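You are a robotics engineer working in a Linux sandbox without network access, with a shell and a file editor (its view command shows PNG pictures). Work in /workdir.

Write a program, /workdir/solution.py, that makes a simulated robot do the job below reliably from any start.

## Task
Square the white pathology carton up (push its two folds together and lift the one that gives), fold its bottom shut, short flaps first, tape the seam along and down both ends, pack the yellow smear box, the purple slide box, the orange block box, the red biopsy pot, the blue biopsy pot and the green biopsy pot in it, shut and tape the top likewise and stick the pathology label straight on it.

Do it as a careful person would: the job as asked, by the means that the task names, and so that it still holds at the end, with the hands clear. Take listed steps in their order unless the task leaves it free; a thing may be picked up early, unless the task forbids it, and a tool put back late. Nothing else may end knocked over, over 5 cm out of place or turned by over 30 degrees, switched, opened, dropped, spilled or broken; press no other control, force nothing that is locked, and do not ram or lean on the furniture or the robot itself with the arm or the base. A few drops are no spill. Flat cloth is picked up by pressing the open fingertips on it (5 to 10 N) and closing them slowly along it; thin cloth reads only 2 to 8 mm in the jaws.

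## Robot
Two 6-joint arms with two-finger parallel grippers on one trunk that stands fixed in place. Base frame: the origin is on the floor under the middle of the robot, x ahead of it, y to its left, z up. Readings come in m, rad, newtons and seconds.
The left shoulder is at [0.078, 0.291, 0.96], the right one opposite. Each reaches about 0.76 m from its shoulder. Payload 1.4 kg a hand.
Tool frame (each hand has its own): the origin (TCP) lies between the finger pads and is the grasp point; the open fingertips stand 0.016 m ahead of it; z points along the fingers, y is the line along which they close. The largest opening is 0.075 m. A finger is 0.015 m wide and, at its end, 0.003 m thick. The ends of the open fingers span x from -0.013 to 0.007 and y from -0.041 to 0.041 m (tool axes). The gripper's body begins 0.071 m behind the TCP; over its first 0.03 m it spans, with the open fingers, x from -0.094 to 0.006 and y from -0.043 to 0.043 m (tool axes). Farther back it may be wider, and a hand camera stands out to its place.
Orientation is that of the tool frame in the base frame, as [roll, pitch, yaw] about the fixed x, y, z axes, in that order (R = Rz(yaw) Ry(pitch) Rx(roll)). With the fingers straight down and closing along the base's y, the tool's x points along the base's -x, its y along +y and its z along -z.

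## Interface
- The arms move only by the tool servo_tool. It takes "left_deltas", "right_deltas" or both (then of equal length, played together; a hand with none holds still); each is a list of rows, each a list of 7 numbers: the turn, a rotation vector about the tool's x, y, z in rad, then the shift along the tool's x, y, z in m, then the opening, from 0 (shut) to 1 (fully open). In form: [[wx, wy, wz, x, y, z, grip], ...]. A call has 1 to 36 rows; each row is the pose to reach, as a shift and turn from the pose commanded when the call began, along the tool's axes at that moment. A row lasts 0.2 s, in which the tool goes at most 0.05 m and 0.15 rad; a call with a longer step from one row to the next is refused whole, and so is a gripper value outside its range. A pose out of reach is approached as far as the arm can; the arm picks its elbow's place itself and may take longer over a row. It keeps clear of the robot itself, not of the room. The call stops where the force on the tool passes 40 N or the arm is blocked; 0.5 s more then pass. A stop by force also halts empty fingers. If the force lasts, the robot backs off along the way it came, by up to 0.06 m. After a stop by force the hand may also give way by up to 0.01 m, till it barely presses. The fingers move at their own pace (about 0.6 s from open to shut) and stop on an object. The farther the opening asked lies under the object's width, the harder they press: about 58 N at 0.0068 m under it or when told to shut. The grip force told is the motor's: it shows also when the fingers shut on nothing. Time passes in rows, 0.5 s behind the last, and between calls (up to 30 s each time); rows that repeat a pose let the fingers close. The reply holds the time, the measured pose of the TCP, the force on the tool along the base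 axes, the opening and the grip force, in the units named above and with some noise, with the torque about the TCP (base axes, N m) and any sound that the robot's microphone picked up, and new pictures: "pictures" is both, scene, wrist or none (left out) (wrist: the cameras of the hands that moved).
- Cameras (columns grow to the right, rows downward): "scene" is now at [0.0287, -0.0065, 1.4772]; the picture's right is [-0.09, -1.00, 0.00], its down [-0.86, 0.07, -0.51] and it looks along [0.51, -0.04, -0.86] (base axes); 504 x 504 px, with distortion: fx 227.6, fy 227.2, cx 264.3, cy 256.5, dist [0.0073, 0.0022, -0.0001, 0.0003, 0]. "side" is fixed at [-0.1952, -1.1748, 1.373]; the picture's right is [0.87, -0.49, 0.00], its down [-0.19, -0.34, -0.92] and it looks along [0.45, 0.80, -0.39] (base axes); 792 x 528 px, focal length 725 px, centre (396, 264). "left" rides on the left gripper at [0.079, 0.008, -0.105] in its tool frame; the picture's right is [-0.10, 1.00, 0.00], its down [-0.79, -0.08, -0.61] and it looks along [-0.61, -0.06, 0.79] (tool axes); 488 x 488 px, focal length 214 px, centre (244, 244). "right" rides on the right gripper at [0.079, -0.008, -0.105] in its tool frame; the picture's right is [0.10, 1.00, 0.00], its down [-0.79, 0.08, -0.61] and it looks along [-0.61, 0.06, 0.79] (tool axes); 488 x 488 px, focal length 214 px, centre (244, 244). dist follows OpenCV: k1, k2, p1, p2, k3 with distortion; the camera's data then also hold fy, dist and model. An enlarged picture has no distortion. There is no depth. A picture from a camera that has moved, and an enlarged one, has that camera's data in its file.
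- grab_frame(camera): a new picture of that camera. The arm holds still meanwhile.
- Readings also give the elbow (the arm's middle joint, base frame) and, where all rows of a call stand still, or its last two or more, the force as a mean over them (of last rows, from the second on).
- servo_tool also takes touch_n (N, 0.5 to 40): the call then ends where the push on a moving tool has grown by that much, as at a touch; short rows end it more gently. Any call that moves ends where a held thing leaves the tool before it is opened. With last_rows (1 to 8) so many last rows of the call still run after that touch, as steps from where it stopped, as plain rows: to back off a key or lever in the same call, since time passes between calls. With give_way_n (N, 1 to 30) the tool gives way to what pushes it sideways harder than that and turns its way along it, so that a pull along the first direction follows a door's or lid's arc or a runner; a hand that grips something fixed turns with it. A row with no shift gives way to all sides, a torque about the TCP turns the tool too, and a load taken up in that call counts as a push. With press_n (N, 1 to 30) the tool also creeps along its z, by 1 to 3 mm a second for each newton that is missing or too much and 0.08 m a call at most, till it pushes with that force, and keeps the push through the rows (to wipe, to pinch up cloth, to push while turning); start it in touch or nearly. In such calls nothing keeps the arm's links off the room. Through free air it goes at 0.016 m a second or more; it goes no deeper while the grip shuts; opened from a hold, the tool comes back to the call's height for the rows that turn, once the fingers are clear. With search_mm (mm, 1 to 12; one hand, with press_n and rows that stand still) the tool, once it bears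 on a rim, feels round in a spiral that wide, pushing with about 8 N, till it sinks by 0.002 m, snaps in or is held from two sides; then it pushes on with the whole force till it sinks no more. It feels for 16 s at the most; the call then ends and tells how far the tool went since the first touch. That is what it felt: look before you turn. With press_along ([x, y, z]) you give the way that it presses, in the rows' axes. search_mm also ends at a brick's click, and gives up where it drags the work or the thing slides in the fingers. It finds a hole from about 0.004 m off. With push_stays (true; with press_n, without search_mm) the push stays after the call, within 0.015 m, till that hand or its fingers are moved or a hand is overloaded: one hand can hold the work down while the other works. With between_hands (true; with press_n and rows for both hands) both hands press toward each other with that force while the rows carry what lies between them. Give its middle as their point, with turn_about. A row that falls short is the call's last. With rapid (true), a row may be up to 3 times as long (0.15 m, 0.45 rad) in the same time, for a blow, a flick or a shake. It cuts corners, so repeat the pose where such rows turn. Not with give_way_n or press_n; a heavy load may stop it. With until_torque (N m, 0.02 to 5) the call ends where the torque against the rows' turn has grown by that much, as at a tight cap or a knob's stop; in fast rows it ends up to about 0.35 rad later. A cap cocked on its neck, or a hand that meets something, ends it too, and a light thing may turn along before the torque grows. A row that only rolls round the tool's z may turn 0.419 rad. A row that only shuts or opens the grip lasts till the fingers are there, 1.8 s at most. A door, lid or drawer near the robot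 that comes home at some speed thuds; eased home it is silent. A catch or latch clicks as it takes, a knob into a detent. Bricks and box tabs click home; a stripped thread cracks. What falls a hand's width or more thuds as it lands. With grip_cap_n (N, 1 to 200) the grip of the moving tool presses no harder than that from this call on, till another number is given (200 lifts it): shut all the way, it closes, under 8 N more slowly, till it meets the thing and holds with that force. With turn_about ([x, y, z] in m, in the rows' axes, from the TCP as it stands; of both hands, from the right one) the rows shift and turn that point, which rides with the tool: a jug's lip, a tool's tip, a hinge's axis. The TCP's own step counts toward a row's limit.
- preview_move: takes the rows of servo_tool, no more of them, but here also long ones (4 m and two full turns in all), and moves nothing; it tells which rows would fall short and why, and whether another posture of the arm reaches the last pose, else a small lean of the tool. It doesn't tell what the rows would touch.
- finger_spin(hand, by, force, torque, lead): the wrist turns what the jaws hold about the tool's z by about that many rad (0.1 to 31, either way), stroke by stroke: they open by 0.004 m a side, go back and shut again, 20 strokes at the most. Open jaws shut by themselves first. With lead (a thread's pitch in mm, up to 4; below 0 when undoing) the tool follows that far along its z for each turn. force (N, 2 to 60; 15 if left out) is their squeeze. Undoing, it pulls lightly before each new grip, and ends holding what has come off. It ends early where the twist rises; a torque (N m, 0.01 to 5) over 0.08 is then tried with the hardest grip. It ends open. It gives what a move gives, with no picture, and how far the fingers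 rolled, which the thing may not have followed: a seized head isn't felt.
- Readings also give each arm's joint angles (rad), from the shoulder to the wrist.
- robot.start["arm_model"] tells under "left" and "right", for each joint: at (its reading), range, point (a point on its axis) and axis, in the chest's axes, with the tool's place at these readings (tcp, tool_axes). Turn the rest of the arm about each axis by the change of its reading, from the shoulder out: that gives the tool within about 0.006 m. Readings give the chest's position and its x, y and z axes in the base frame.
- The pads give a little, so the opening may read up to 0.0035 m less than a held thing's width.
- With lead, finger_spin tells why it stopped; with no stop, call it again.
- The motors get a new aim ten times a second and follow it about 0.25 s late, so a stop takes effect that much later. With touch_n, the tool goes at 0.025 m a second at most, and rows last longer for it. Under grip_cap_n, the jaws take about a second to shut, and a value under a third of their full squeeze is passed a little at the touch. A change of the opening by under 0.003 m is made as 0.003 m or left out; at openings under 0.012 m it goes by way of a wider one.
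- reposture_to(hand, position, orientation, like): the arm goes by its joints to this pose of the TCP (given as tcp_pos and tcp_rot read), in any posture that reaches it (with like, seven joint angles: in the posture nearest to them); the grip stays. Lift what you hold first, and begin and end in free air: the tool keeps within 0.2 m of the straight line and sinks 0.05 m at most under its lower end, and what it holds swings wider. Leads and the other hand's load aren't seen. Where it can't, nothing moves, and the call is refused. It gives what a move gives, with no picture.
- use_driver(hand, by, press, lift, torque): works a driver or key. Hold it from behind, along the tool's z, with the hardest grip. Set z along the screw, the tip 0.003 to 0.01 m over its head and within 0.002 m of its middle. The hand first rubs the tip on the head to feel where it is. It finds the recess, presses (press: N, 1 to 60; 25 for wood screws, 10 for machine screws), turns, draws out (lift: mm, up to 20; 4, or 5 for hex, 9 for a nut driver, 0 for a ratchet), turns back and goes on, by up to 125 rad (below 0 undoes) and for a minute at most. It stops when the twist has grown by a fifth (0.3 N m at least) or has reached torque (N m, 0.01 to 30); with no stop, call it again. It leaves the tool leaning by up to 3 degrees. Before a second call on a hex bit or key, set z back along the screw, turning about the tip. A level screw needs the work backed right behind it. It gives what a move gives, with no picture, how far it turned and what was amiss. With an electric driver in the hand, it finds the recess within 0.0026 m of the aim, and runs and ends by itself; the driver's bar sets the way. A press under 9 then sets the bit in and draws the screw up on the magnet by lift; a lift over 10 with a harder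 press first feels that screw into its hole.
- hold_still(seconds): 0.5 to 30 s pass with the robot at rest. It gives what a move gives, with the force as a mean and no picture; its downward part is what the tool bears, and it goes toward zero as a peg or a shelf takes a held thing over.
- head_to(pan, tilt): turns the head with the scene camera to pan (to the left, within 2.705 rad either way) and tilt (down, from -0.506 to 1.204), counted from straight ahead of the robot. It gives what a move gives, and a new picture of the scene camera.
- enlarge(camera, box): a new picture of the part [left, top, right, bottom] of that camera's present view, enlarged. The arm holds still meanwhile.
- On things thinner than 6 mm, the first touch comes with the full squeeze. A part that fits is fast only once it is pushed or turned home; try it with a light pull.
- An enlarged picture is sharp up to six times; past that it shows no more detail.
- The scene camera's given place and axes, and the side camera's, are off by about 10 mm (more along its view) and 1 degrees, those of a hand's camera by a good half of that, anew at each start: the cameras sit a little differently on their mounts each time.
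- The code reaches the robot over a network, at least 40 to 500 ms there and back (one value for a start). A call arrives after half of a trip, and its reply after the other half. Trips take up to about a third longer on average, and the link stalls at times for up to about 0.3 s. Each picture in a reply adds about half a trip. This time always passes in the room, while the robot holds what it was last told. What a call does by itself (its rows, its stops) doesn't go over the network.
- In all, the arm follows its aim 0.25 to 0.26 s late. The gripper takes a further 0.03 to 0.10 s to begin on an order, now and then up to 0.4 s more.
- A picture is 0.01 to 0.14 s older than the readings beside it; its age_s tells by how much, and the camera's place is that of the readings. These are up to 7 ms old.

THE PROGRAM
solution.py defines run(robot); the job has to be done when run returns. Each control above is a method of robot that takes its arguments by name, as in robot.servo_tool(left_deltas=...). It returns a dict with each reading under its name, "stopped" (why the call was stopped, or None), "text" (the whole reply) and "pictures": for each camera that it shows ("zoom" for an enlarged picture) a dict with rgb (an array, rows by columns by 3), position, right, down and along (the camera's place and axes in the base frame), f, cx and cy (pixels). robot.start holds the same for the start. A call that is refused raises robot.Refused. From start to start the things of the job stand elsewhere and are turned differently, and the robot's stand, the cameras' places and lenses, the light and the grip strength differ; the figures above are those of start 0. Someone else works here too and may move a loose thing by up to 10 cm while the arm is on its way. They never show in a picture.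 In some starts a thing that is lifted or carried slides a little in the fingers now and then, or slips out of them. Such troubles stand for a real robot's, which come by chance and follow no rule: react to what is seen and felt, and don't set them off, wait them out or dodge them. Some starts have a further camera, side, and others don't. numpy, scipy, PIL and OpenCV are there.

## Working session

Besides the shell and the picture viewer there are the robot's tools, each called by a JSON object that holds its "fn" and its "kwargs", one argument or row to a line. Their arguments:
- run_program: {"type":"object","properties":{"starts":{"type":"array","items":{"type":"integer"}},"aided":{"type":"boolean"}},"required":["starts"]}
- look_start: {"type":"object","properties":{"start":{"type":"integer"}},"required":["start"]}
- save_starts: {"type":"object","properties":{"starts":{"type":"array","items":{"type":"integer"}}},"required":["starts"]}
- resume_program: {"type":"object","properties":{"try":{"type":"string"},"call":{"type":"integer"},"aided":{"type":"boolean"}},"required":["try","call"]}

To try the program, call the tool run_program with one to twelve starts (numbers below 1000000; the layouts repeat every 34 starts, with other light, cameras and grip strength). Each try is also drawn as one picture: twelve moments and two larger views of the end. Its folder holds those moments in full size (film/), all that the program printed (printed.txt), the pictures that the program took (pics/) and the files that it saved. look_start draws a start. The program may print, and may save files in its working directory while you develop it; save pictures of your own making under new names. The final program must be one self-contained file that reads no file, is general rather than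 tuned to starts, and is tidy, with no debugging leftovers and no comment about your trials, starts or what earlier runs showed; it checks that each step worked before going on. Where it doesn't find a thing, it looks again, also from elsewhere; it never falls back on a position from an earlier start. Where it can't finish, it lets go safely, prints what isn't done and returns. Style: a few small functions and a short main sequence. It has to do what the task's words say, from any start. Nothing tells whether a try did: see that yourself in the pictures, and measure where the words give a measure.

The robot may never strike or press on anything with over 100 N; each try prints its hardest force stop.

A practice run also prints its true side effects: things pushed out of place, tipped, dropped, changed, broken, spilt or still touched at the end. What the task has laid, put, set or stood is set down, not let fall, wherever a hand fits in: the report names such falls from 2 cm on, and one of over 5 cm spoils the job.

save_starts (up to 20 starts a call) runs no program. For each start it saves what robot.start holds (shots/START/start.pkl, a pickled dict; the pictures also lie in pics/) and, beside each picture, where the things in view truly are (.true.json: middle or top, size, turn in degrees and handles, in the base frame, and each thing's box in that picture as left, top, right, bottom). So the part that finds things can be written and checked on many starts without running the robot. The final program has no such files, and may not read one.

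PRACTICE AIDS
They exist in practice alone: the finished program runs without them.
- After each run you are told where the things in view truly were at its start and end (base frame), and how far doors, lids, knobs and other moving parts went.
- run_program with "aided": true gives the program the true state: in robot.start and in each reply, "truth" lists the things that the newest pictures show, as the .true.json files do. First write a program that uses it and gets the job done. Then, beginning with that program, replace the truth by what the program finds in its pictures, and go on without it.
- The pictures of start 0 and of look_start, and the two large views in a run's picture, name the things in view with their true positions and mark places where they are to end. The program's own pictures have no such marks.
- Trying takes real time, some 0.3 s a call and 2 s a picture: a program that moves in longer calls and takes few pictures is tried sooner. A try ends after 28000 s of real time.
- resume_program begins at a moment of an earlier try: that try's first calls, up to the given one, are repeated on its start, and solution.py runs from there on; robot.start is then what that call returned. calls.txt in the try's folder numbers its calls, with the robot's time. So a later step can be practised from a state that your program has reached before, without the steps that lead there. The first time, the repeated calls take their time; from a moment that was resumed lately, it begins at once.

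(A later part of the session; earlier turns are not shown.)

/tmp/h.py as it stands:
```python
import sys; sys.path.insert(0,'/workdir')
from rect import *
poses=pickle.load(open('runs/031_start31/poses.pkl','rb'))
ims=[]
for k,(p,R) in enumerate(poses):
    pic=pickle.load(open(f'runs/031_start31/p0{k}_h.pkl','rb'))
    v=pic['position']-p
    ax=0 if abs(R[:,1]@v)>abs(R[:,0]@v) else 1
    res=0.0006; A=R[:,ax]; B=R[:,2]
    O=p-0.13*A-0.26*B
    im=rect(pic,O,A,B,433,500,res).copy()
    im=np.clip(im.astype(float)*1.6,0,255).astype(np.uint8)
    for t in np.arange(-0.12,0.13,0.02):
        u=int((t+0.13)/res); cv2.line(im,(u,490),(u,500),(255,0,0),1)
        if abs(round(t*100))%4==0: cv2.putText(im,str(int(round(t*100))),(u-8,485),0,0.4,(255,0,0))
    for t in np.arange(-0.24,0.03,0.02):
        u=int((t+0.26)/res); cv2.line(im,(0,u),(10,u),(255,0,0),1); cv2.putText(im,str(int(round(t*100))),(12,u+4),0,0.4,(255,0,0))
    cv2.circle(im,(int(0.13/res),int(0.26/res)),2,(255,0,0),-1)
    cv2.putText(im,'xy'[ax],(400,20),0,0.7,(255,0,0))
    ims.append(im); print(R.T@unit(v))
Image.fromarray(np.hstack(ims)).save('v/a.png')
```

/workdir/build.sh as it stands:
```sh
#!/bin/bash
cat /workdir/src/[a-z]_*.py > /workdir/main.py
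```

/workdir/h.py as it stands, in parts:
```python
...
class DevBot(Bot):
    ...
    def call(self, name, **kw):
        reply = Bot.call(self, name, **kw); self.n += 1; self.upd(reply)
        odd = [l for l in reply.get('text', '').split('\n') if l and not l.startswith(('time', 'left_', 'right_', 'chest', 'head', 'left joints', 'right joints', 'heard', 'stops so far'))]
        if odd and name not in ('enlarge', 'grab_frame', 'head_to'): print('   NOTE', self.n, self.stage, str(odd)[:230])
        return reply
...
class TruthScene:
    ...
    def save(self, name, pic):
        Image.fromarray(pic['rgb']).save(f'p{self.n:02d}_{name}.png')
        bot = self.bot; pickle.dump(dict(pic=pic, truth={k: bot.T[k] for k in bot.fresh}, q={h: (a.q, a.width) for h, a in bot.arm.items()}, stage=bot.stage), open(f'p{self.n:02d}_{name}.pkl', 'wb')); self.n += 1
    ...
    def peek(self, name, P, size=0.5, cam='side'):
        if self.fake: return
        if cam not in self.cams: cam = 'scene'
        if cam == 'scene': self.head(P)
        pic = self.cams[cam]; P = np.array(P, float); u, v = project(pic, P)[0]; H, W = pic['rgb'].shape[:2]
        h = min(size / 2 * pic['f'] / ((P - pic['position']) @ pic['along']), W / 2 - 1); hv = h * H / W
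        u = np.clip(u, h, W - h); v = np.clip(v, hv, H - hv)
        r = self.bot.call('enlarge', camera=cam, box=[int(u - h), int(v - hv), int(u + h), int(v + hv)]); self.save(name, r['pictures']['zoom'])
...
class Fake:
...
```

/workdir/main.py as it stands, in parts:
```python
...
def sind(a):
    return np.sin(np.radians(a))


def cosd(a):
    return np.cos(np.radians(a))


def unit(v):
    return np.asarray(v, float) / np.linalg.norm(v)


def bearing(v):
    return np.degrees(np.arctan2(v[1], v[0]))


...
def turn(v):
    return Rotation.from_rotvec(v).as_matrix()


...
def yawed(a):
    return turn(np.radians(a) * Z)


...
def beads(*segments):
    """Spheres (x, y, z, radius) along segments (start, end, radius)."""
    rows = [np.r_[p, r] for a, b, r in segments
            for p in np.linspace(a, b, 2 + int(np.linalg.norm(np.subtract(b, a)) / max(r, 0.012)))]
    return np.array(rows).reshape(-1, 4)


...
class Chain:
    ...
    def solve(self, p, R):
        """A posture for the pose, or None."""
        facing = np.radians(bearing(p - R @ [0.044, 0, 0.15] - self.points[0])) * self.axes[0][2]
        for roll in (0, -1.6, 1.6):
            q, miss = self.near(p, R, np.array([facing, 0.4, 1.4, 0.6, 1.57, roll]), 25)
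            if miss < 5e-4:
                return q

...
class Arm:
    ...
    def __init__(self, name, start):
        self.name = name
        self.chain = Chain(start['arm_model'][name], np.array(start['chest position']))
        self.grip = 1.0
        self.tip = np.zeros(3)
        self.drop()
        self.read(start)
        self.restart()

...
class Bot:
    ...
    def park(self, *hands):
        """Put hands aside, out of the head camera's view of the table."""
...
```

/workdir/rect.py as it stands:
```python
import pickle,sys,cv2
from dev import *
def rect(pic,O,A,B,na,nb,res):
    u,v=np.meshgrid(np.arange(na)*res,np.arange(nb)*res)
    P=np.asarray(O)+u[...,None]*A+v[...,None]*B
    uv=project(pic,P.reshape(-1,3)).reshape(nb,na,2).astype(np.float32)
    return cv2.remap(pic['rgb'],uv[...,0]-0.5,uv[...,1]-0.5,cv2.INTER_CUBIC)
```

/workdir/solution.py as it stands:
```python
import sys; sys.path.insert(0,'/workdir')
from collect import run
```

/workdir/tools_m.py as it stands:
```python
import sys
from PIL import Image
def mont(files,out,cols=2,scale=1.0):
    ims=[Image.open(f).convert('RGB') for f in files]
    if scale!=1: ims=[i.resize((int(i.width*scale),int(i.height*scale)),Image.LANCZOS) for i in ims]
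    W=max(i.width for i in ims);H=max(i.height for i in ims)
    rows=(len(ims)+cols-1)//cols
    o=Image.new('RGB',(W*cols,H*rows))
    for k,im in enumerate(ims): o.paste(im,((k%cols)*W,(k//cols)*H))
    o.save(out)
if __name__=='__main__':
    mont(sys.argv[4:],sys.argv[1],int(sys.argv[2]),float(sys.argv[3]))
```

```bash
cd /workdir; cat > collect.py <<'E'
from h import *
def run(robot):
    bot = DevBot(robot); sc = TruthScene(bot); bot.things['all'] = ([0.6, 0, 0.8], np.eye(3), np.array([0.42, 1, 0.04])); bot.things['card'] = ([0.9, 0, 1], np.eye(3), np.array([0.22, 1, 0.3]))
    bot.park()
    for pan in (0, 1.3, -1.3):
        bot.call('head_to', pan=pan, tilt=1.2)
        sc.save('plat', bot.call('enlarge', camera='scene', box=[0, 0, 504, 504] if pan == 0 else [100, 140, 420, 460])['pictures']['zoom'])
    sc.peek('wide', [0.42, 0, 0.74], 1.4, 'scene')
    sc.peek('flat', [0.42, 0, 0.74], 0.62, 'scene')
    sc.peek('tray', [0.42, 0.33, 0.74], 0.5, 'scene')
    sc.peek('gun', [0.42, -0.38, 0.76], 0.56, 'scene')
E
printf "import sys; sys.path.insert(0,'/workdir')\nfrom collect import run\n" > solution.py; python -c "
import collect,h,pickle
for n in range(34):
    f=h.Fake(pickle.load(open(f'/workdir/shots/{n}/start.pkl','rb'))); b=h.DevBot(f); f.bot=b; b.things['all'] = ([0.6, 0, 0.8], h.np.eye(3), h.np.array([0.42, 1, 0.04])); b.park()
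print('ok')"
```

```text
ok
```

{"fn": "run_program", "kwargs": {
  "starts": [1,5,12,17,22,27],
  "aided": true
}}

```text
start 1: the program ran to its end; ended at 27 s after 16 calls; force stops 0; side effects: none; picture: runs/078_start1/film.png
truly, at the start (base frame, m): white pathology carton middle [0.445, 0.088, 0.742], turned -6.0 degrees; yellow smear box middle [0.59, 0.422, 0.755], turned 119.0 degrees; white pathology carton inside top [0.44, 0.043, 0.818], turned -6.0 degrees; purple slide box middle [0.438, 0.346, 0.759], turned 120.0 degrees; orange block box middle [0.514, 0.384, 0.761], turned 113.0 degrees; red biopsy pot middle [0.396, 0.43, 0.765], turned 117.0 degrees; blue biopsy pot middle [0.472, 0.468, 0.765], turned 117.0 degrees; green biopsy pot middle [0.548, 0.506, 0.765], turned 117.0 degrees; pathology label middle [0.49, -0.444, 0.815], turned -85.0 degrees; white pathology carton left bottom flap middle [0.401, 0.007, 0.748], turned to 0.0 degrees (shut 90.0, open 0.0); white pathology carton left wall middle [0.41, 0.091, 0.748], turned to 2.0 degrees (shut 90.0, open 0.0); white pathology carton front bottom flap middle [0.436, -0.001, 0.742], turned to 0.0 degrees (shut 90.0, open 0.0); white pathology carton left top flap middle [0.418, 0.176, 0.748], turned to 0.0 degrees (shut 90.0, open 0.0); white pathology carton front top flap middle [0.454, 0.176, 0.742], turned to 0.0 degrees (shut 90.0, open 0.0); white pathology carton back bottom flap middle [0.585, -0.016, 0.751], turned to 0.0 degrees (shut 90.0, open 0.0); white pathology carton back wall middle [0.594, 0.072, 0.751], turned to 178.0 degrees (shut 90.0, open 0.0)
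truly, at the end (base frame, m): white pathology carton middle [0.445, 0.088, 0.742], turned -6.0 degrees; yellow smear box middle [0.59, 0.422, 0.755], turned 119.0 degrees; white pathology carton inside top [0.44, 0.043, 0.818], turned -6.0 degrees; purple slide box middle [0.438, 0.346, 0.759], turned 120.0 degrees; orange block box middle [0.514, 0.384, 0.761], turned 113.0 degrees; red biopsy pot middle [0.396, 0.43, 0.765], turned 117.0 degrees; blue biopsy pot middle [0.472, 0.468, 0.765], turned 117.0 degrees; green biopsy pot middle [0.548, 0.506, 0.765], turned 117.0 degrees; pathology label middle [0.49, -0.444, 0.815], turned -85.0 degrees; label feeder middle [0.516, -0.442, 0.777], turned -85.0 degrees; specimen tray middle [0.496, 0.419, 0.746], turned 117.0 degrees
truly, parts that move: white pathology carton left bottom flap turns from 90 (shut) to 0 (open) degrees: 0 at the start, 0 to 0 on the way, 0 at the end; white pathology carton left wall turns from 90 (shut) to 0 (open) degrees: 2 at the start, 2 to 2 on the way, 2 at the end; white pathology carton front bottom flap turns from 90 (shut) to 0 (open) degrees: 0 at the start, 0 to 0 on the way, 0 at the end; white pathology carton left top flap turns from 90 (shut) to 0 (open) degrees: 0 at the start, 0 to 0 on the way, 0 at the end; white pathology carton front top flap turns from 90 (shut) to 0 (open) degrees: 0 at the start, 0 to 0 on the way, 0 at the end; white pathology carton back bottom flap turns from 90 (shut) to 0 (open) degrees: 0 at the start, 0 to 0 on the way, 0 at the end; white pathology carton back wall turns from 90 (shut) to 0 (open) degrees: 178 at the start, 178 to 178 on the way, 178 at the end

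start 5: the program ran to its end; ended at 23 s after 16 calls; force stops 0; side effects: none; picture: runs/078_start5/film.png
truly, at the start (base frame, m): white pathology carton middle [0.45, 0.143, 0.742], turned -74.0 degrees; yellow smear box middle [0.521, 0.558, 0.755], turned 149.0 degrees; white pathology carton inside top [0.407, 0.131, 0.818], turned -74.0 degrees; purple slide box middle [0.428, 0.415, 0.759], turned 150.0 degrees; orange block box middle [0.475, 0.486, 0.761], turned 143.0 degrees; red biopsy pot middle [0.349, 0.467, 0.765], turned 147.0 degrees; blue biopsy pot middle [0.395, 0.538, 0.765], turned 147.0 degrees; green biopsy pot middle [0.441, 0.609, 0.765], turned 147.0 degrees; pathology label middle [0.454, -0.371, 0.815], turned -86.0 degrees; white pathology carton back bottom flap middle [0.405, -0.025, 0.751], turned to 0.0 degrees (shut 90.0, open 0.0); white pathology carton right bottom flap middle [0.418, -0.058, 0.744], turned to -0.0 degrees (shut 90.0, open 0.0); white pathology carton front bottom flap middle [0.364, 0.119, 0.742], turned to 0.0 degrees (shut 90.0, open 0.0); white pathology carton left bottom flap middle [0.358, 0.154, 0.748], turned to 0.0 degrees (shut 90.0, open 0.0); white pathology carton back wall middle [0.49, -0.001, 0.751], turned to 178.0 degrees (shut 90.0, open 0.0); white pathology carton left wall middle [0.44, 0.177, 0.748], turned to 2.0 degrees (shut 90.0, open 0.0); specimen tray middle [0.441, 0.508, 0.746], turned 147.0 degrees
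truly, at the end (base frame, m): white pathology carton middle [0.45, 0.143, 0.742], turned -74.0 degrees; yellow smear box middle [0.521, 0.558, 0.755], turned 149.0 degrees; white pathology carton inside top [0.407, 0.131, 0.818], turned -74.0 degrees; purple slide box middle [0.428, 0.415, 0.759], turned 150.0 degrees; orange block box middle [0.475, 0.486, 0.761], turned 143.0 degrees; red biopsy pot middle [0.349, 0.467, 0.765], turned 147.0 degrees; blue biopsy pot middle [0.395, 0.538, 0.765], turned 147.0 degrees; green biopsy pot middle [0.441, 0.609, 0.765], turned 147.0 degrees; pathology label middle [0.454, -0.371, 0.815], turned -86.0 degrees; specimen tray middle [0.441, 0.508, 0.746], turned 147.0 degrees; label feeder middle [0.48, -0.37, 0.777], turned -86.0 degrees
truly, parts that move: white pathology carton back bottom flap turns from 90 (shut) to 0 (open) degrees: 0 at the start, 0 to 0 on the way, 0 at the end; white pathology carton right bottom flap turns from 90 (shut) to 0 (open) degrees: -0 at the start, -0 to -0 on the way, -0 at the end; white pathology carton front bottom flap turns from 90 (shut) to 0 (open) degrees: 0 at the start, 0 to 0 on the way, 0 at the end; white pathology carton left bottom flap turns from 90 (shut) to 0 (open) degrees: 0 at the start, 0 to 0 on the way, 0 at the end; white pathology carton back wall turns from 90 (shut) to 0 (open) degrees: 178 at the start, 178 to 178 on the way, 178 at the end; white pathology carton left wall turns from 90 (shut) to 0 (open) degrees: 2 at the start, 2 to 2 on the way, 2 at the end

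start 12: the program ran to its end; ended at 25 s after 16 calls; force stops 0; side effects: none; picture: runs/078_start12/film.png
truly, at the start (base frame, m): white pathology carton middle [0.445, 0.148, 0.742], turned -88.0 degrees; yellow smear box middle [0.31, 0.479, 0.755], turned -85.0 degrees; white pathology carton inside top [0.401, 0.147, 0.818], turned -88.0 degrees; purple slide box middle [0.479, 0.49, 0.759], turned -84.0 degrees; orange block box middle [0.395, 0.485, 0.761], turned -91.0 degrees; red biopsy pot middle [0.485, 0.395, 0.765], turned -87.0 degrees; blue biopsy pot middle [0.4, 0.39, 0.765], turned -87.0 degrees; green biopsy pot middle [0.316, 0.385, 0.765], turned -87.0 degrees; pathology label middle [0.4, -0.431, 0.815], turned -73.0 degrees; white pathology carton back bottom flap middle [0.361, -0.004, 0.751], turned to 0.0 degrees (shut 90.0, open 0.0); white pathology carton front bottom flap middle [0.357, 0.146, 0.742], turned to 0.0 degrees (shut 90.0, open 0.0); white pathology carton back wall middle [0.45, -0.002, 0.751], turned to 178.0 degrees (shut 90.0, open 0.0); white pathology carton left bottom flap middle [0.36, 0.181, 0.748], turned to 0.0 degrees (shut 90.0, open 0.0); white pathology carton left wall middle [0.445, 0.183, 0.748], turned to 2.0 degrees (shut 90.0, open 0.0); specimen tray middle [0.397, 0.445, 0.746], turned -87.0 degrees; white pathology carton back top flap middle [0.538, 0.001, 0.751], turned to 0.0 degrees (shut 90.0, open 0.0)
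truly, at the end (base frame, m): white pathology carton middle [0.445, 0.148, 0.742], turned -88.0 degrees; yellow smear box middle [0.31, 0.479, 0.755], turned -85.0 degrees; white pathology carton inside top [0.401, 0.147, 0.818], turned -88.0 degrees; purple slide box middle [0.479, 0.49, 0.759], turned -84.0 degrees; orange block box middle [0.395, 0.485, 0.761], turned -91.0 degrees; red biopsy pot middle [0.485, 0.395, 0.765], turned -87.0 degrees; blue biopsy pot middle [0.4, 0.39, 0.765], turned -87.0 degrees; green biopsy pot middle [0.316, 0.385, 0.765], turned -87.0 degrees; pathology label middle [0.4, -0.431, 0.815], turned -73.0 degrees; label feeder middle [0.425, -0.423, 0.777], turned -73.0 degrees; specimen tray middle [0.397, 0.445, 0.746], turned -87.0 degrees
truly, parts that move: white pathology carton back bottom flap turns from 90 (shut) to 0 (open) degrees: 0 at the start, 0 to 0 on the way, 0 at the end; white pathology carton front bottom flap turns from 90 (shut) to 0 (open) degrees: 0 at the start, 0 to 0 on the way, 0 at the end; white pathology carton back wall turns from 90 (shut) to 0 (open) degrees: 178 at the start, 178 to 178 on the way, 178 at the end; white pathology carton left bottom flap turns from 90 (shut) to 0 (open) degrees: 0 at the start, 0 to 0 on the way, 0 at the end; white pathology carton left wall turns from 90 (shut) to 0 (open) degrees: 2 at the start, 2 to 2 on the way, 2 at the end; white pathology carton back top flap turns from 90 (shut) to 0 (open) degrees: 0 at the start, 0 to 0 on the way, 0 at the end

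start 17: the program ran to its end; ended at 20 s after 16 calls; force stops 0; side effects: none; picture: runs/078_start17/film.png
truly, at the start (base frame, m): white pathology carton middle [0.512, 0.036, 0.742], turned -94.0 degrees; yellow smear box middle [0.434, 0.415, 0.755], turned -122.0 degrees; white pathology carton inside top [0.467, 0.039, 0.818], turned -94.0 degrees; purple slide box middle [0.575, 0.32, 0.759], turned -121.0 degrees; orange block box middle [0.504, 0.367, 0.761], turned -128.0 degrees; red biopsy pot middle [0.522, 0.241, 0.765], turned -124.0 degrees; blue biopsy pot middle [0.451, 0.289, 0.765], turned -124.0 degrees; green biopsy pot middle [0.381, 0.336, 0.765], turned -124.0 degrees; pathology label middle [0.43, -0.52, 0.815], turned -121.0 degrees; white pathology carton back bottom flap middle [0.413, -0.108, 0.751], turned to 0.0 degrees (shut 90.0, open 0.0); white pathology carton front bottom flap middle [0.423, 0.042, 0.742], turned to 0.0 degrees (shut 90.0, open 0.0); white pathology carton left bottom flap middle [0.429, 0.077, 0.748], turned to 0.0 degrees (shut 90.0, open 0.0); white pathology carton right bottom flap middle [0.415, -0.143, 0.744], turned to -0.0 degrees (shut 90.0, open 0.0); white pathology carton back wall middle [0.502, -0.113, 0.751], turned to 178.0 degrees (shut 90.0, open 0.0); white pathology carton left wall middle [0.514, 0.071, 0.748], turned to 2.0 degrees (shut 90.0, open 0.0); specimen tray middle [0.482, 0.334, 0.746], turned -124.0 degrees
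truly, at the end (base frame, m): white pathology carton middle [0.512, 0.036, 0.742], turned -94.0 degrees; yellow smear box middle [0.434, 0.415, 0.755], turned -122.0 degrees; white pathology carton inside top [0.467, 0.039, 0.818], turned -94.0 degrees; purple slide box middle [0.575, 0.32, 0.759], turned -121.0 degrees; orange block box middle [0.504, 0.367, 0.761], turned -128.0 degrees; red biopsy pot middle [0.522, 0.241, 0.765], turned -124.0 degrees; blue biopsy pot middle [0.451, 0.289, 0.765], turned -124.0 degrees; green biopsy pot middle [0.381, 0.336, 0.765], turned -124.0 degrees; pathology label middle [0.43, -0.52, 0.815], turned -121.0 degrees; label feeder middle [0.452, -0.533, 0.777], turned -121.0 degrees; specimen tray middle [0.482, 0.334, 0.746], turned -124.0 degrees; red tape gun middle [0.467, -0.336, 0.769], turned 4.0 degrees
truly, parts that move: white pathology carton back bottom flap turns from 90 (shut) to 0 (open) degrees: 0 at the start, 0 to 0 on the way, 0 at the end; white pathology carton front bottom flap turns from 90 (shut) to 0 (open) degrees: 0 at the start, 0 to 0 on the way, 0 at the end; white pathology carton left bottom flap turns from 90 (shut) to 0 (open) degrees: 0 at the start, 0 to 0 on the way, 0 at the end; white pathology carton right bottom flap turns from 90 (shut) to 0 (open) degrees: -0 at the start, -0 to -0 on the way, -0 at the end; white pathology carton back wall turns from 90 (shut) to 0 (open) degrees: 178 at the start, 178 to 178 on the way, 178 at the end; white pathology carton left wall turns from 90 (shut) to 0 (open) degrees: 2 at the start, 2 to 2 on the way, 2 at the end; white pathology carton back top flap turns from 90 (shut) to 0 (open) degrees: 0 at the start, 0 to 0 on the way, 0 at the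 end

start 22: the program ran to its end; ended at 24 s after 16 calls; force stops 0; side effects: none; picture: runs/078_start22/film.png
truly, at the start (base frame, m): white pathology carton middle [0.435, 0.005, 0.742], turned -86.0 degrees; yellow smear box middle [0.358, 0.244, 0.755], turned -16.0 degrees; white pathology carton inside top [0.391, 0.002, 0.818], turned -86.0 degrees; purple slide box middle [0.41, 0.405, 0.759], turned -15.0 degrees; orange block box middle [0.384, 0.324, 0.761], turned -22.0 degrees; red biopsy pot middle [0.501, 0.376, 0.765], turned -18.0 degrees; blue biopsy pot middle [0.474, 0.295, 0.765], turned -18.0 degrees; green biopsy pot middle [0.448, 0.214, 0.765], turned -18.0 degrees; pathology label middle [0.463, -0.528, 0.815], turned -91.0 degrees; white pathology carton back bottom flap middle [0.357, -0.151, 0.751], turned to 0.0 degrees (shut 90.0, open 0.0); white pathology carton front bottom flap middle [0.347, -0.001, 0.742], turned to 0.0 degrees (shut 90.0, open 0.0); white pathology carton left bottom flap middle [0.348, 0.034, 0.748], turned to 0.0 degrees (shut 90.0, open 0.0); white pathology carton right bottom flap middle [0.363, -0.185, 0.744], turned to -0.0 degrees (shut 90.0, open 0.0); white pathology carton back wall middle [0.445, -0.145, 0.751], turned to 178.0 degrees (shut 90.0, open 0.0); white pathology carton left wall middle [0.433, 0.04, 0.748], turned to 2.0 degrees (shut 90.0, open 0.0); white pathology carton right wall middle [0.447, -0.18, 0.744], turned to 2.0 degrees (shut 90.0, open 0.0)
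truly, at the end (base frame, m): white pathology carton middle [0.435, 0.005, 0.742], turned -86.0 degrees; yellow smear box middle [0.358, 0.244, 0.755], turned -16.0 degrees; white pathology carton inside top [0.391, 0.002, 0.818], turned -86.0 degrees; purple slide box middle [0.41, 0.405, 0.759], turned -15.0 degrees; orange block box middle [0.384, 0.324, 0.761], turned -22.0 degrees; red biopsy pot middle [0.501, 0.376, 0.765], turned -18.0 degrees; blue biopsy pot middle [0.474, 0.295, 0.765], turned -18.0 degrees; green biopsy pot middle [0.448, 0.214, 0.765], turned -18.0 degrees; pathology label middle [0.463, -0.528, 0.815], turned -91.0 degrees; label feeder middle [0.489, -0.529, 0.777], turned -91.0 degrees; red tape gun middle [0.431, -0.35, 0.769], turned -15.0 degrees; specimen tray middle [0.422, 0.312, 0.746], turned -18.0 degrees; pink patient top middle [0.657, -0.553, 0.784], its own corners (two of the hem, then the upper outer ends) [[0.666, -0.647, 0.744], [0.638, -0.543, 0.742], [0.786, -0.634, 0.752], [0.598, -0.622, 0.741]], the middle of its top edge [0.69, -0.443, 0.744], 12% lying open
truly, parts that move: white pathology carton back bottom flap turns from 90 (shut) to 0 (open) degrees: 0 at the start, 0 to 0 on the way, 0 at the end; white pathology carton front bottom flap turns from 90 (shut) to 0 (open) degrees: 0 at the start, 0 to 0 on the way, 0 at the end; white pathology carton left bottom flap turns from 90 (shut) to 0 (open) degrees: 0 at the start, 0 to 0 on the way, 0 at the end; white pathology carton right bottom flap turns from 90 (shut) to 0 (open) degrees: -0 at the start, -0 to -0 on the way, -0 at the end; white pathology carton back wall turns from 90 (shut) to 0 (open) degrees: 178 at the start, 178 to 178 on the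 way, 178 at the end; white pathology carton left wall turns from 90 (shut) to 0 (open) degrees: 2 at the start, 2 to 2 on the way, 2 at the end; white pathology carton right wall turns from 90 (shut) to 0 (open) degrees: 2 at the start, 2 to 2 on the way, 2 at the end

start 27: the program ran to its end; ended at 20 s after 16 calls; force stops 0; side effects: none; picture: runs/078_start27/film.png
truly, at the start (base frame, m): white pathology carton middle [0.469, 0.071, 0.742], turned -72.0 degrees; yellow smear box middle [0.494, 0.456, 0.755], turned -168.0 degrees; white pathology carton inside top [0.427, 0.057, 0.818], turned -72.0 degrees; purple slide box middle [0.524, 0.288, 0.759], turned -167.0 degrees; orange block box middle [0.509, 0.372, 0.761], turned -174.0 degrees; red biopsy pot middle [0.431, 0.272, 0.765], turned -170.0 degrees; blue biopsy pot middle [0.416, 0.355, 0.765], turned -170.0 degrees; green biopsy pot middle [0.401, 0.439, 0.765], turned -170.0 degrees; pathology label middle [0.491, -0.474, 0.815], turned -96.0 degrees; white pathology carton front bottom flap middle [0.385, 0.044, 0.742], turned to 0.0 degrees (shut 90.0, open 0.0); white pathology carton left bottom flap middle [0.378, 0.078, 0.748], turned to 0.0 degrees (shut 90.0, open 0.0); white pathology carton back bottom flap middle [0.431, -0.099, 0.751], turned to 0.0 degrees (shut 90.0, open 0.0); white pathology carton left wall middle [0.458, 0.104, 0.748], turned to 2.0 degrees (shut 90.0, open 0.0); white pathology carton right bottom flap middle [0.446, -0.131, 0.744], turned to -0.0 degrees (shut 90.0, open 0.0); white pathology carton back wall middle [0.516, -0.072, 0.751], turned to 178.0 degrees (shut 90.0, open 0.0); white pathology carton right wall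 middle [0.526, -0.105, 0.744], turned to 2.0 degrees (shut 90.0, open 0.0)
truly, at the end (base frame, m): white pathology carton middle [0.469, 0.071, 0.742], turned -72.0 degrees; yellow smear box middle [0.494, 0.456, 0.755], turned -168.0 degrees; white pathology carton inside top [0.427, 0.057, 0.818], turned -72.0 degrees; purple slide box middle [0.524, 0.288, 0.759], turned -167.0 degrees; orange block box middle [0.509, 0.372, 0.761], turned -174.0 degrees; red biopsy pot middle [0.431, 0.272, 0.765], turned -170.0 degrees; blue biopsy pot middle [0.416, 0.355, 0.765], turned -170.0 degrees; green biopsy pot middle [0.401, 0.439, 0.765], turned -170.0 degrees; pathology label middle [0.491, -0.474, 0.815], turned -96.0 degrees; label feeder middle [0.517, -0.477, 0.777], turned -96.0 degrees; specimen tray middle [0.47, 0.365, 0.746], turned -170.0 degrees; red tape gun middle [0.476, -0.299, 0.769], turned 2.0 degrees
truly, parts that move: white pathology carton front bottom flap turns from 90 (shut) to 0 (open) degrees: 0 at the start, 0 to 0 on the way, 0 at the end; white pathology carton left bottom flap turns from 90 (shut) to 0 (open) degrees: 0 at the start, 0 to 0 on the way, 0 at the end; white pathology carton back bottom flap turns from 90 (shut) to 0 (open) degrees: 0 at the start, 0 to 0 on the way, 0 at the end; white pathology carton left wall turns from 90 (shut) to 0 (open) degrees: 2 at the start, 2 to 2 on the way, 2 at the end; white pathology carton right bottom flap turns from 90 (shut) to 0 (open) degrees: -0 at the start, -0 to -0 on the way, -0 at the end; white pathology carton back wall turns from 90 (shut) to 0 (open) degrees: 178 at the start, 178 to 178 on the way, 178 at the end; white pathology carton right wall turns from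 90 (shut) to 0 (open) degrees: 2 at the start, 2 to 2 on the way, 2 at the end
```

```bash
cd /workdir
python tools_m.py v/a.png 4 0.85 runs/078_start12/p0[0-6]*.png runs/078_start1/p04*.png
```

```text
(no output)
```

View /workdir/v/a.png

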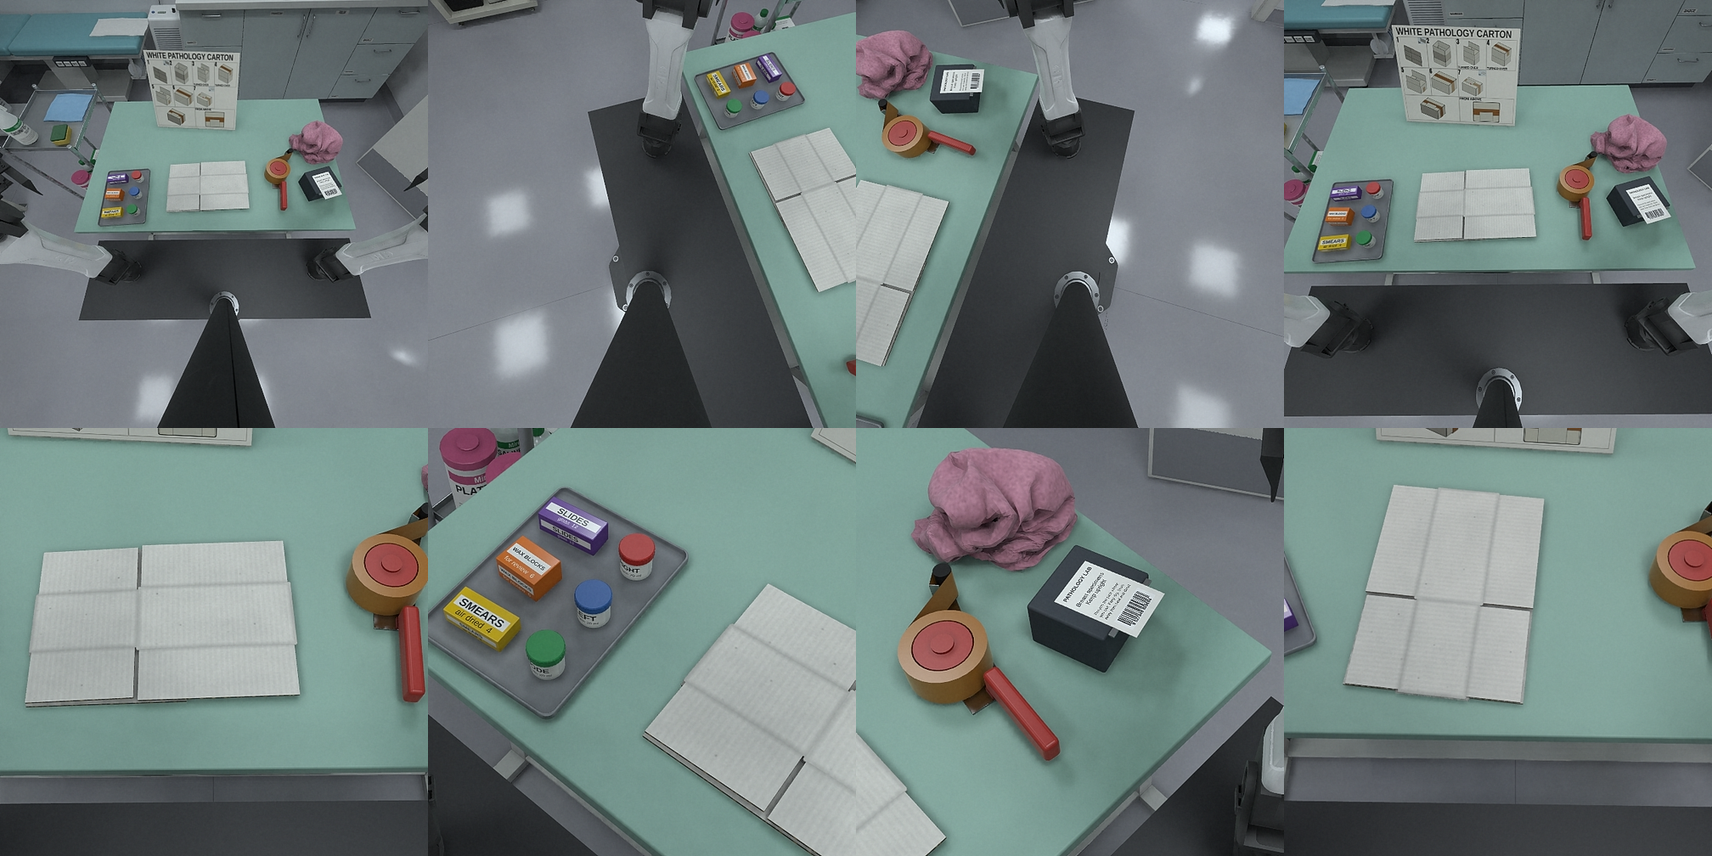

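```bash
cd /workdir; cat > src/b_eyes.py <<'E'


# ---------------------------------------------------------------- pictures

def outline(*polygons):
    """The sides of polygons, as segments."""
    return np.concatenate([np.stack([p, np.roll(p, -1, 0)], 1) for p in map(np.asarray, polygons)])


def rectangle(centre, a, b):
    return np.asarray(centre) + np.array([[-1, -1], [1, -1], [1, 1], [-1, 1]]) @ np.array([a, b])


def circle(centre, radius, axes=np.eye(3), count=24):
    angles = np.arange(count) * 360 / count
    return centre + radius * np.column_stack([cosd(angles), sind(angles)]) @ axes.T[:2]


class View:
    """A picture and its camera. mount is the camera's own shift and turn; blind holds the spheres that cover the arms."""

    def __init__(self, picture, mount, blind=beads()):
        self.given = np.array(picture['position']), np.column_stack([picture[k] for k in ('right', 'down', 'along')])
        self.focal = np.array([picture['f'], picture.get('fy', picture['f'])])
        self.centre = np.array([picture['cx'], picture['cy']]) - 0.5
        self.rgb, self.blind = picture['rgb'].astype(np.float32), blind
        self.tone = cv2.GaussianBlur(np.log(self.rgb + 15), (0, 0), 0.8)
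        self.place(mount)

    def place(self, mount):
        eye, axes = self.given
        self.eye, self.axes = eye + axes @ mount[:3], axes @ turn(mount[3:])

    def project(self, points):
        local = (points - self.eye) @ self.axes
        return self.centre + self.focal * local[..., :2] / local[..., 2:]

    def on_level(self, pixels, z):
        rays = np.concatenate([(pixels - self.centre) / self.focal, np.ones(np.shape(pixels)[:-1] + (1,))], -1) @ self.axes.T
        return self.eye + rays * (z - self.eye[2]) / rays[..., 2:]

    def pixel_size(self, point):
        return (point - self.eye) @ self.axes[:, 2] / self.focal[0]

    def sample(self, image, pixels):
        flat = pixels.reshape(len(pixels), -1, 2).astype(np.float32)
        return cv2.remap(image, flat, None, cv2.INTER_LINEAR, borderMode=cv2.BORDER_REPLICATE).reshape(pixels.shape[:-1] + image.shape[2:])

    def shows(self, points, panels=np.zeros((0, 4, 3))):
        """Which points lie in the picture, and behind neither an arm nor one of these parallelograms."""
        pixels, rays = self.project(points), points - self.eye
        seen = ((pixels > 3) & (pixels < np.array(self.rgb.shape[1::-1]) - 4)).all(-1)
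        far, spheres = np.linalg.norm(rays, axis=1)[:, None], self.blind[:, :3] - self.eye
        along = rays @ spheres.T / far
        seen &= ~(((spheres ** 2).sum(1) - along ** 2 < self.blind[:, 3] ** 2) & (along < far + self.blind[:, 3])).any(1)
        for corner, a, _, b in panels:
            basis = np.linalg.inv(np.column_stack([a - corner, b - corner, unit(np.cross(a - corner, b - corner))]))
            start, step = basis @ (self.eye - corner), rays @ basis.T
            t = -start[2] / step[:, 2]
            hit = start[:2] + t[:, None] * step[:, :2]
            seen &= ~((t > 0) & (t < 1 - 0.004 / far[:, 0]) & ((hit > -0.01) & (hit < 1.01)).all(1))
        return seen

    def marks(self, segments, panels):
        """Visible places on the segments: their segment, how far along it they lie, and the normal in the picture."""
        ends = self.project(segments)
        runs = ends[:, 1] - ends[:, 0]
        lengths = np.linalg.norm(runs, axis=1) + 1e-9
        counts = np.ceil(lengths / 9).astype(int)
        index = np.repeat(np.arange(len(segments)), counts)
        share = np.concatenate([(np.arange(n) + 0.5) / n for n in counts])[:, None]
        seen = self.shows(between(segments, index, share), panels)
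        return index[seen], share[seen], (runs / lengths[:, None])[index[seen]] @ np.array([[0, 1], [-1, 0]])

    def edges(self, pixels, normals, reach):
        """For each place, how many pixels along its normal the best edge lies, and how strong that is."""
        steps = np.arange(-reach - 2, reach + 3)
        across = pixels[:, None] + steps[:, None] * normals[:, None]
        profile = np.mean([self.sample(self.tone, across + k * normals[:, None, ::-1] * [1, -1]) for k in (-2, 0, 2)], 0)
        slope = np.linalg.norm(profile[:, 2:] - profile[:, :-2], axis=-1)
        before, here, after = slope[:, :-2], slope[:, 1:-1], slope[:, 2:]
        best = ((here >= before) * (here >= after) * np.sqrt(here) * np.exp(-(steps[2:-2] / reach) ** 2)).argmax(1)
        before, here, after = (a[np.arange(len(best)), best] for a in (before, here, after))
        peak = (here >= before) & (here >= after)
        return best - reach + peak * 0.5 * (after - before) / (np.abs(2 * here - before - after) + 1e-6), here * peak

    def search(self, shape, guess, span, swing):
        """The place (x, y, angle, ...) within span and swing of the guess where most of a wire model lies on edges."""
        step = max(0.004, span / 24)
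        blur = step / self.pixel_size(np.r_[guess[:2], 0.8])
        dx, dy = (cv2.Sobel(self.tone, -1, *order) / 4 for order in ((1, 0), (0, 1)))
        maps = [np.clip(np.linalg.norm(dx * cosd(a) + dy * sind(a), axis=-1) / 0.08 - 0.4, 0, 1) *
                (np.linalg.norm(dx * cosd(a) + dy * sind(a), axis=-1) > 1.8 * np.linalg.norm(dx * sind(a) - dy * cosd(a), axis=-1))
                for a in range(0, 180, 15)]
        maps = np.array([cv2.GaussianBlur(cv2.dilate(cv2.medianBlur(m.astype(np.float32), 3), np.ones((1 + int(blur),) * 2)), (0, 0), blur / 2) for m in maps])
        maps[:, [0, -1]] = maps[:, :, [0, -1]] = 0
        line = np.arange(-span, span + step / 2, step)
        shifts = np.stack(np.meshgrid(line, line, [0]), -1).reshape(-1, 1, 3)
        found = []
        for angle in guess[2] + np.arange(-swing, swing + 1, 3):
            values = np.r_[guess[:2], angle, guess[3:]]
            segments, panels = shape(values)
            index, share, normals = self.marks(segments, panels)
            pixels = np.clip(self.project(between(segments, index, share) + shifts).round().astype(int), 0, np.array(maps.shape[:0:-1]) - 1)
            scores = maps[np.round(bearing(normals.T) / 15).astype(int) % 12, pixels[..., 1], pixels[..., 0]].sum(1) / (len(index) + 20)
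            values[:2] += shifts[scores.argmax(), 0, :2]
            found.append((scores.max(), values))
        return max(found, key=lambda pair: pair[0])[1]


def between(segments, index, share):
    return segments[index, 0] * (1 - share) + segments[index, 1] * share


def fit(shape, guess, spread, views, reaches=(10, 6, 4, 3)):
    """Draw a wire model onto the edges in the views. Gives its values, and for each segment its places seen and those found."""
    values, spread = np.array(guess, float), np.array(spread, float)
    for reach in reaches:
        segments, panels = shape(values)
        marks = [(view, *view.marks(segments, panels)) for view in views]
        marks = [mark for mark in marks if len(mark[1])]
        if not marks:
            return values, np.zeros(len(segments)), np.zeros(len(segments))
        wanted, strength = np.hstack([view.edges(view.project(between(segments, i, s)), n, reach) for view, i, s, n in marks])

        def across(x):
            segments = shape(x)[0]
            return np.concatenate([(view.project(between(segments, i, s)) * n).sum(1) for view, i, s, n in marks])

        slopes = np.column_stack([across(values + 0.01 * d) - across(values - 0.01 * d) for d in np.diag(spread)]) / 0.02
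        trust, step = np.clip(strength / 0.06 - 0.5, 0, 1), np.zeros(len(values))
        for scale in np.geomspace(reach, reach / 4, 6):
            weighted = slopes.T * trust / (1 + ((wanted - slopes @ step) / scale) ** 2) ** 2 / 4
            step = np.linalg.solve(weighted @ slopes + np.eye(len(step)), weighted @ wanted + (guess - values) / spread)
        values = values + step * spread
    index = np.concatenate([mark[1] for mark in marks])
    found = (trust > 0.2) & (np.abs(wanted - slopes @ step) < 2)
    return values, np.bincount(index, minlength=len(segments)), np.bincount(index, found, len(segments))
E
./build.sh; cat > vt.py <<'E'
"""vision test helpers"""
import glob, pickle, sys, time, numpy as np, cv2
from main import *
from PIL import Image
np.set_printoptions(precision=4, suppress=True, linewidth=200)
def load(run, pat): return [pickle.load(open(f, 'rb')) for f in sorted(glob.glob(f'/workdir/runs/{run}/{pat}.pkl'))]
def draw(view, shape_out, img=None, col=(255, 0, 255), z=1):
    img = np.ascontiguousarray(cv2.resize(view.rgb.clip(0, 255).astype(np.uint8), None, fx=z, fy=z)) if img is None else img
    i, s, n = view.marks(*shape_out)
    for u, v in view.project(between(shape_out[0], i, s)): cv2.circle(img, (int((u + .5) * z), int((v + .5) * z)), 1, col, -1)
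    return img
def sheet(imgs, cols, scale=1, out='/workdir/v/a.png'):
    h = max(i.shape[0] for i in imgs); w = max(i.shape[1] for i in imgs); rows = -(-len(imgs) // cols); S = np.zeros((rows * h, cols * w, 3), np.uint8)
    for k, i in enumerate(imgs): S[k // cols * h:k // cols * h + i.shape[0], k % cols * w:k % cols * w + i.shape[1]] = i
    Image.fromarray(cv2.resize(S, None, fx=scale, fy=scale, interpolation=cv2.INTER_AREA)).save(out)
NOP = np.zeros((0, 4, 3))
E
cat > t1.py <<'E'
from vt import *
imgs=[]
for s in (1,5,12,17,22,27):
    D=load(f'078_start{s}','p0[0-3]*'); views=[View(d['pic'],np.zeros(6)) for d in D]
    def shape(x):
        for v in views: v.place(x[:6])
        x0,x1,y0,y1,z=x[6:]
        return outline([[x0,y0,z],[x1,y0,z],[x1,y1,z],[x0,y1,z]]),NOP
    g=np.r_[np.zeros(6),-0.1,0.16,-0.435,0.435,0.85]
    t=time.time(); x,n,f=fit(shape,g,[.01]*3+[.02]*3+[.01]*5,views,(20,14,8,5,3,3)); print(s,x[:3]*1000,np.degrees(x[3:6]),x[6:],n,f,round(time.time()-t,2))
    if s==12: imgs=[draw(v,shape(x)) for v in views]
sheet(imgs,4,0.8)
E
python t1.py
```

```text
1 [-4.1521 -0.3964 -3.1274] [ 0.0642 -0.0409 -0.8882] [-0.0791  0.1642 -0.4367  0.4348  0.8508] [ 38 188  39 195] [ 24. 187.  26. 152.] 0.03
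5 [-6.5027  5.4958  2.7955] [-0.3736  0.7364  0.5254] [-0.0783  0.1651 -0.4368  0.4353  0.8522] [ 36 186  37 193] [ 22. 185.  25. 144.] 0.03
12 [ 2.7807  3.8229 18.19  ] [-0.2909 -0.2463  0.5483] [-0.0793  0.1647 -0.4359  0.4378  0.8558] [ 34 192  35 199] [ 18. 192.  20. 156.] 0.03
17 [-2.0745 -4.0472 11.3333] [0.3447 1.0207 0.2109] [-0.0786  0.1643 -0.4363  0.4341  0.8526] [ 45 215  42 220] [ 29. 214.  24. 185.] 0.03
22 [ 3.6965 -7.3926 22.0802] [1.1965 0.5473 0.371 ] [-0.0782  0.1655 -0.4367  0.4369  0.8573] [ 36 193  33 144] [ 20. 190.  20. 115.] 0.03
27 [ 0.9359 -2.8963 11.3792] [-0.1342 -0.0636  0.6774] [-0.08    0.1633 -0.4365  0.4347  0.8527] [ 37 198  39 204] [ 23. 198.  24. 163.] 0.03
```

```bash
cd /workdir; cat > t1.py <<'E'
from vt import *
imgs=[];R=[]
for s in (1,5,12,17,22,27):
    D=load(f'078_start{s}','p0[0-6]*'); views=[View(d['pic'],np.zeros(6)) for d in D]; T={}
    for d in D: T.update(d['truth'])
    def plat(x):
        for v in views: v.place(x[:6])
        x0,x1,y0,y1,z=x[6:11] if len(x)>6 else (-0.079,0.1645,-0.4362,0.4362,0.853)
        return outline([[x0,y0,z],[x1,y0,z],[x1,y1,z],[x0,y1,z]]),NOP
    m,n,f=fit(plat,np.zeros(6),[.01]*3+[.02]*3,views[:4],(20,14,8,5,3,3))
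    l=T['pathology label']; A=yawed(l['yaw'])
    def shape(x):
        return np.vstack([plat(x)[0],outline(*[circle(np.array(T[k+' biopsy pot']['centre'])+0.021*Z,0.021) for k in ('red','blue','green')],rectangle(l['centre'],A[:,0]*.038,A[:,1]*.057))]),NOP
    x,n,f=fit(shape,np.r_[m,-0.079,0.1645,-0.4362,0.4362,0.853],[.01]*3+[.02]*3+[.01]*5,views,(8,5,3,3,3)); print(s,x[:3]*1000,np.degrees(x[3:6]),x[6:],f[4:].sum()/n[4:].sum()); R.append(x)
    if s==12: imgs=[draw(v,shape(x)) for v in views[5:]]
print(np.mean(R,0)[6:],np.std(R,0)[6:])
sheet(imgs,2,1.3)
E
python t1.py
```

```text
1 [-3.7295 -1.1921 -5.8046] [ 0.0844 -0.0815 -0.8816] [-0.0791  0.1639 -0.4359  0.4344  0.8546] 0.9731182795698925
5 [-5.0154  6.709   1.3273] [-0.2766  0.6093  0.559 ] [-0.0783  0.1639 -0.4344  0.4337  0.8561] 0.9601063829787234
12 [ 2.7252  5.363  21.1858] [-0.3268 -0.2394  0.564 ] [-0.0793  0.1638 -0.4338  0.436   0.8548] 0.9973614775725593
17 [-1.8346 -4.0047 10.137 ] [0.4116 0.9895 0.1991] [-0.0787  0.1647 -0.4371  0.4352  0.8525] 0.9714285714285714
22 [ 3.5012 -4.7639 27.8596] [1.1571 0.5668 0.3755] [-0.0784  0.165  -0.4356  0.4356  0.8522] 0.9949748743718593
27 [ 1.8361 -2.7629 10.0124] [-0.0505 -0.1348  0.7075] [-0.08    0.1637 -0.4373  0.4359  0.8528] 0.9672544080604534
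[-0.079   0.1642 -0.4357  0.4351  0.8538] [0.0006 0.0005 0.0013 0.0008 0.0014]
```

View /workdir/v/a.png

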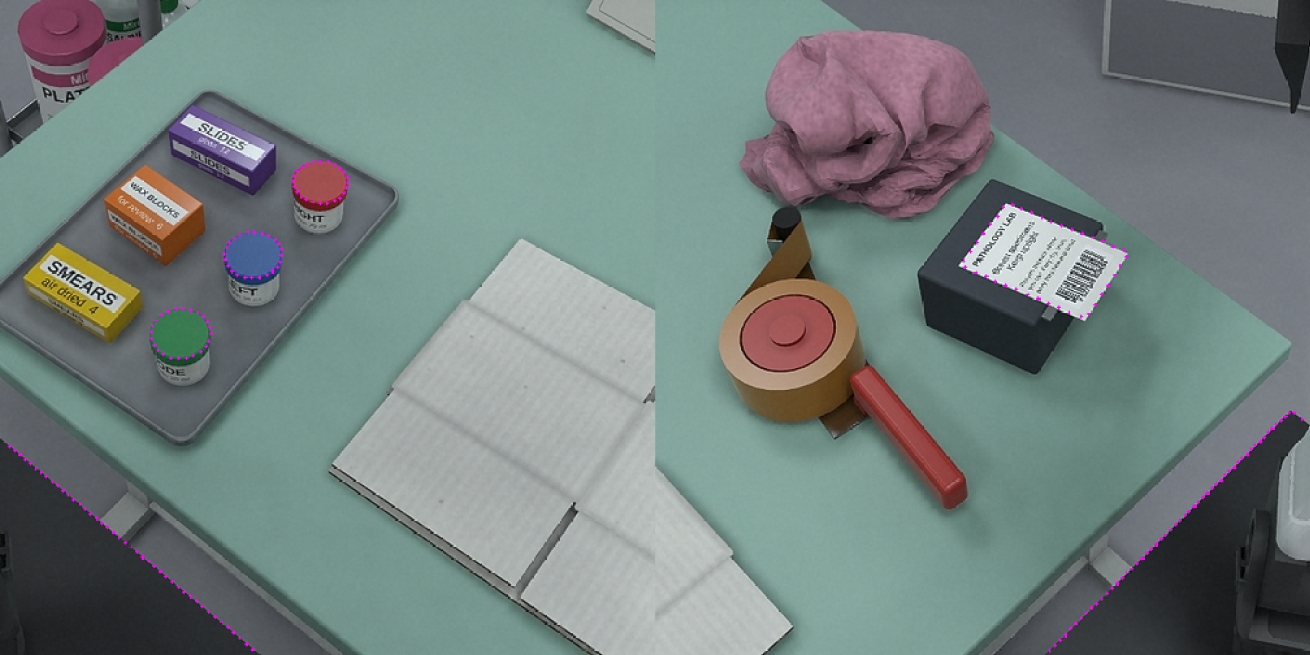

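```bash
cd /workdir; cat > t1.py <<'E'
from vt import *
for focal in (1e-5,0.02):
  for s in (1,5,12,17,22,27):
    D=load(f'078_start{s}','p0[0-6]*'); views=[View(d['pic'],np.zeros(6)) for d in D]; T={}; F=[v.focal.copy() for v in views]
    for d in D: T.update(d['truth'])
    def plat(x):
        for v,f in zip(views,F): v.place(x[:6]); v.focal=f*(1+x[6])
        return outline(rectangle([0.0426,0,0.854],[0.1216,0,0],[0,0.4354,0])),NOP
    m,n,f=fit(plat,np.zeros(7),[.02]*3+[.03]*3+[focal],views[:4],(20,14,8,5,3,3)); plat(m); out=[]
    for k in ('red','blue','green'):
        c=np.array(T[k+' biopsy pot']['centre']); x,n,f=fit(lambda x:(outline(circle(np.r_[x,0.786],0.021)),NOP),c[:2],[.01,.01],[views[5]],(6,4,3)); out.append((x-c[:2])*1000)
    l=T['pathology label']; x,n,f=fit(lambda x:(outline(rectangle(np.r_[x[:2],0.815],*(yawed(x[2])*[.038,.057,0]).T[:2])),NOP),np.r_[l['centre'][:2],l['yaw']],[.01,.01,5],[views[6]],(6,4,3))
    print(s,(m[:3]*1000).round(1),np.degrees(m[3:6]).round(2),m[6].round(4),np.mean(out,0).round(1),((x[:2]-l['centre'][:2])*1000).round(1),(x[2]-l['yaw']).round(1))
E
python t1.py
```

```text
1 [-2.9 -1.7 -5.5] [ 0.06 -0.15 -0.84] -0.0 [-0.2  0.2] [ 1.4 -2. ] 0.1
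5 [-5.5  7.6  1.3] [-0.23  0.65  0.57] 0.0 [ 0.1 -0.4] [ 0.9 -1.5] -0.5
12 [ 1.8  5.1 21.3] [-0.31 -0.16  0.51] 0.0 [0.6 0.9] [0.3 0.5] -0.4
17 [-0.7 -3.8  9.5] [0.4  0.91 0.27] 0.0 [-0.4 -1. ] [-0.  -0.3] -0.3
22 [ 3.4 -2.5 26.1] [1.36 0.57 0.37] 0.0 [0.9 0.5] [ 1.6 -1.2] -0.0
27 [ 2.2 -6.6 10.9] [-0.31 -0.16  0.72] 0.0 [-0.8  0.2] [ 0.1 -1.8] -0.5
1 [-2.8 -1.7 -5.3] [ 0.05 -0.15 -0.84] -0.0004 [-0.2  0.2] [ 1.4 -1.9] 0.2
5 [-5.5  7.8  0.4] [-0.21  0.66  0.57] 0.0016 [ 0.2 -0.4] [ 1.  -1.6] -0.6
12 [ 1.8  5.7 19. ] [-0.25 -0.16  0.51] 0.0041 [0.8 1.1] [0.6 0.3] -0.4
17 [-0.8 -3.3  8. ] [0.45 0.91 0.27] 0.0025 [-0.2 -0.8] [ 0.2 -0.5] -0.4
22 [ 3.3 -1.4 21. ] [1.46 0.58 0.36] 0.0089 [1.1 1. ] [ 2.  -1.5] -0.0
27 [ 2.2 -6.5 10.6] [-0.3  -0.16  0.72] 0.0005 [-0.8  0.3] [ 0.1 -1.8] -0.5
```

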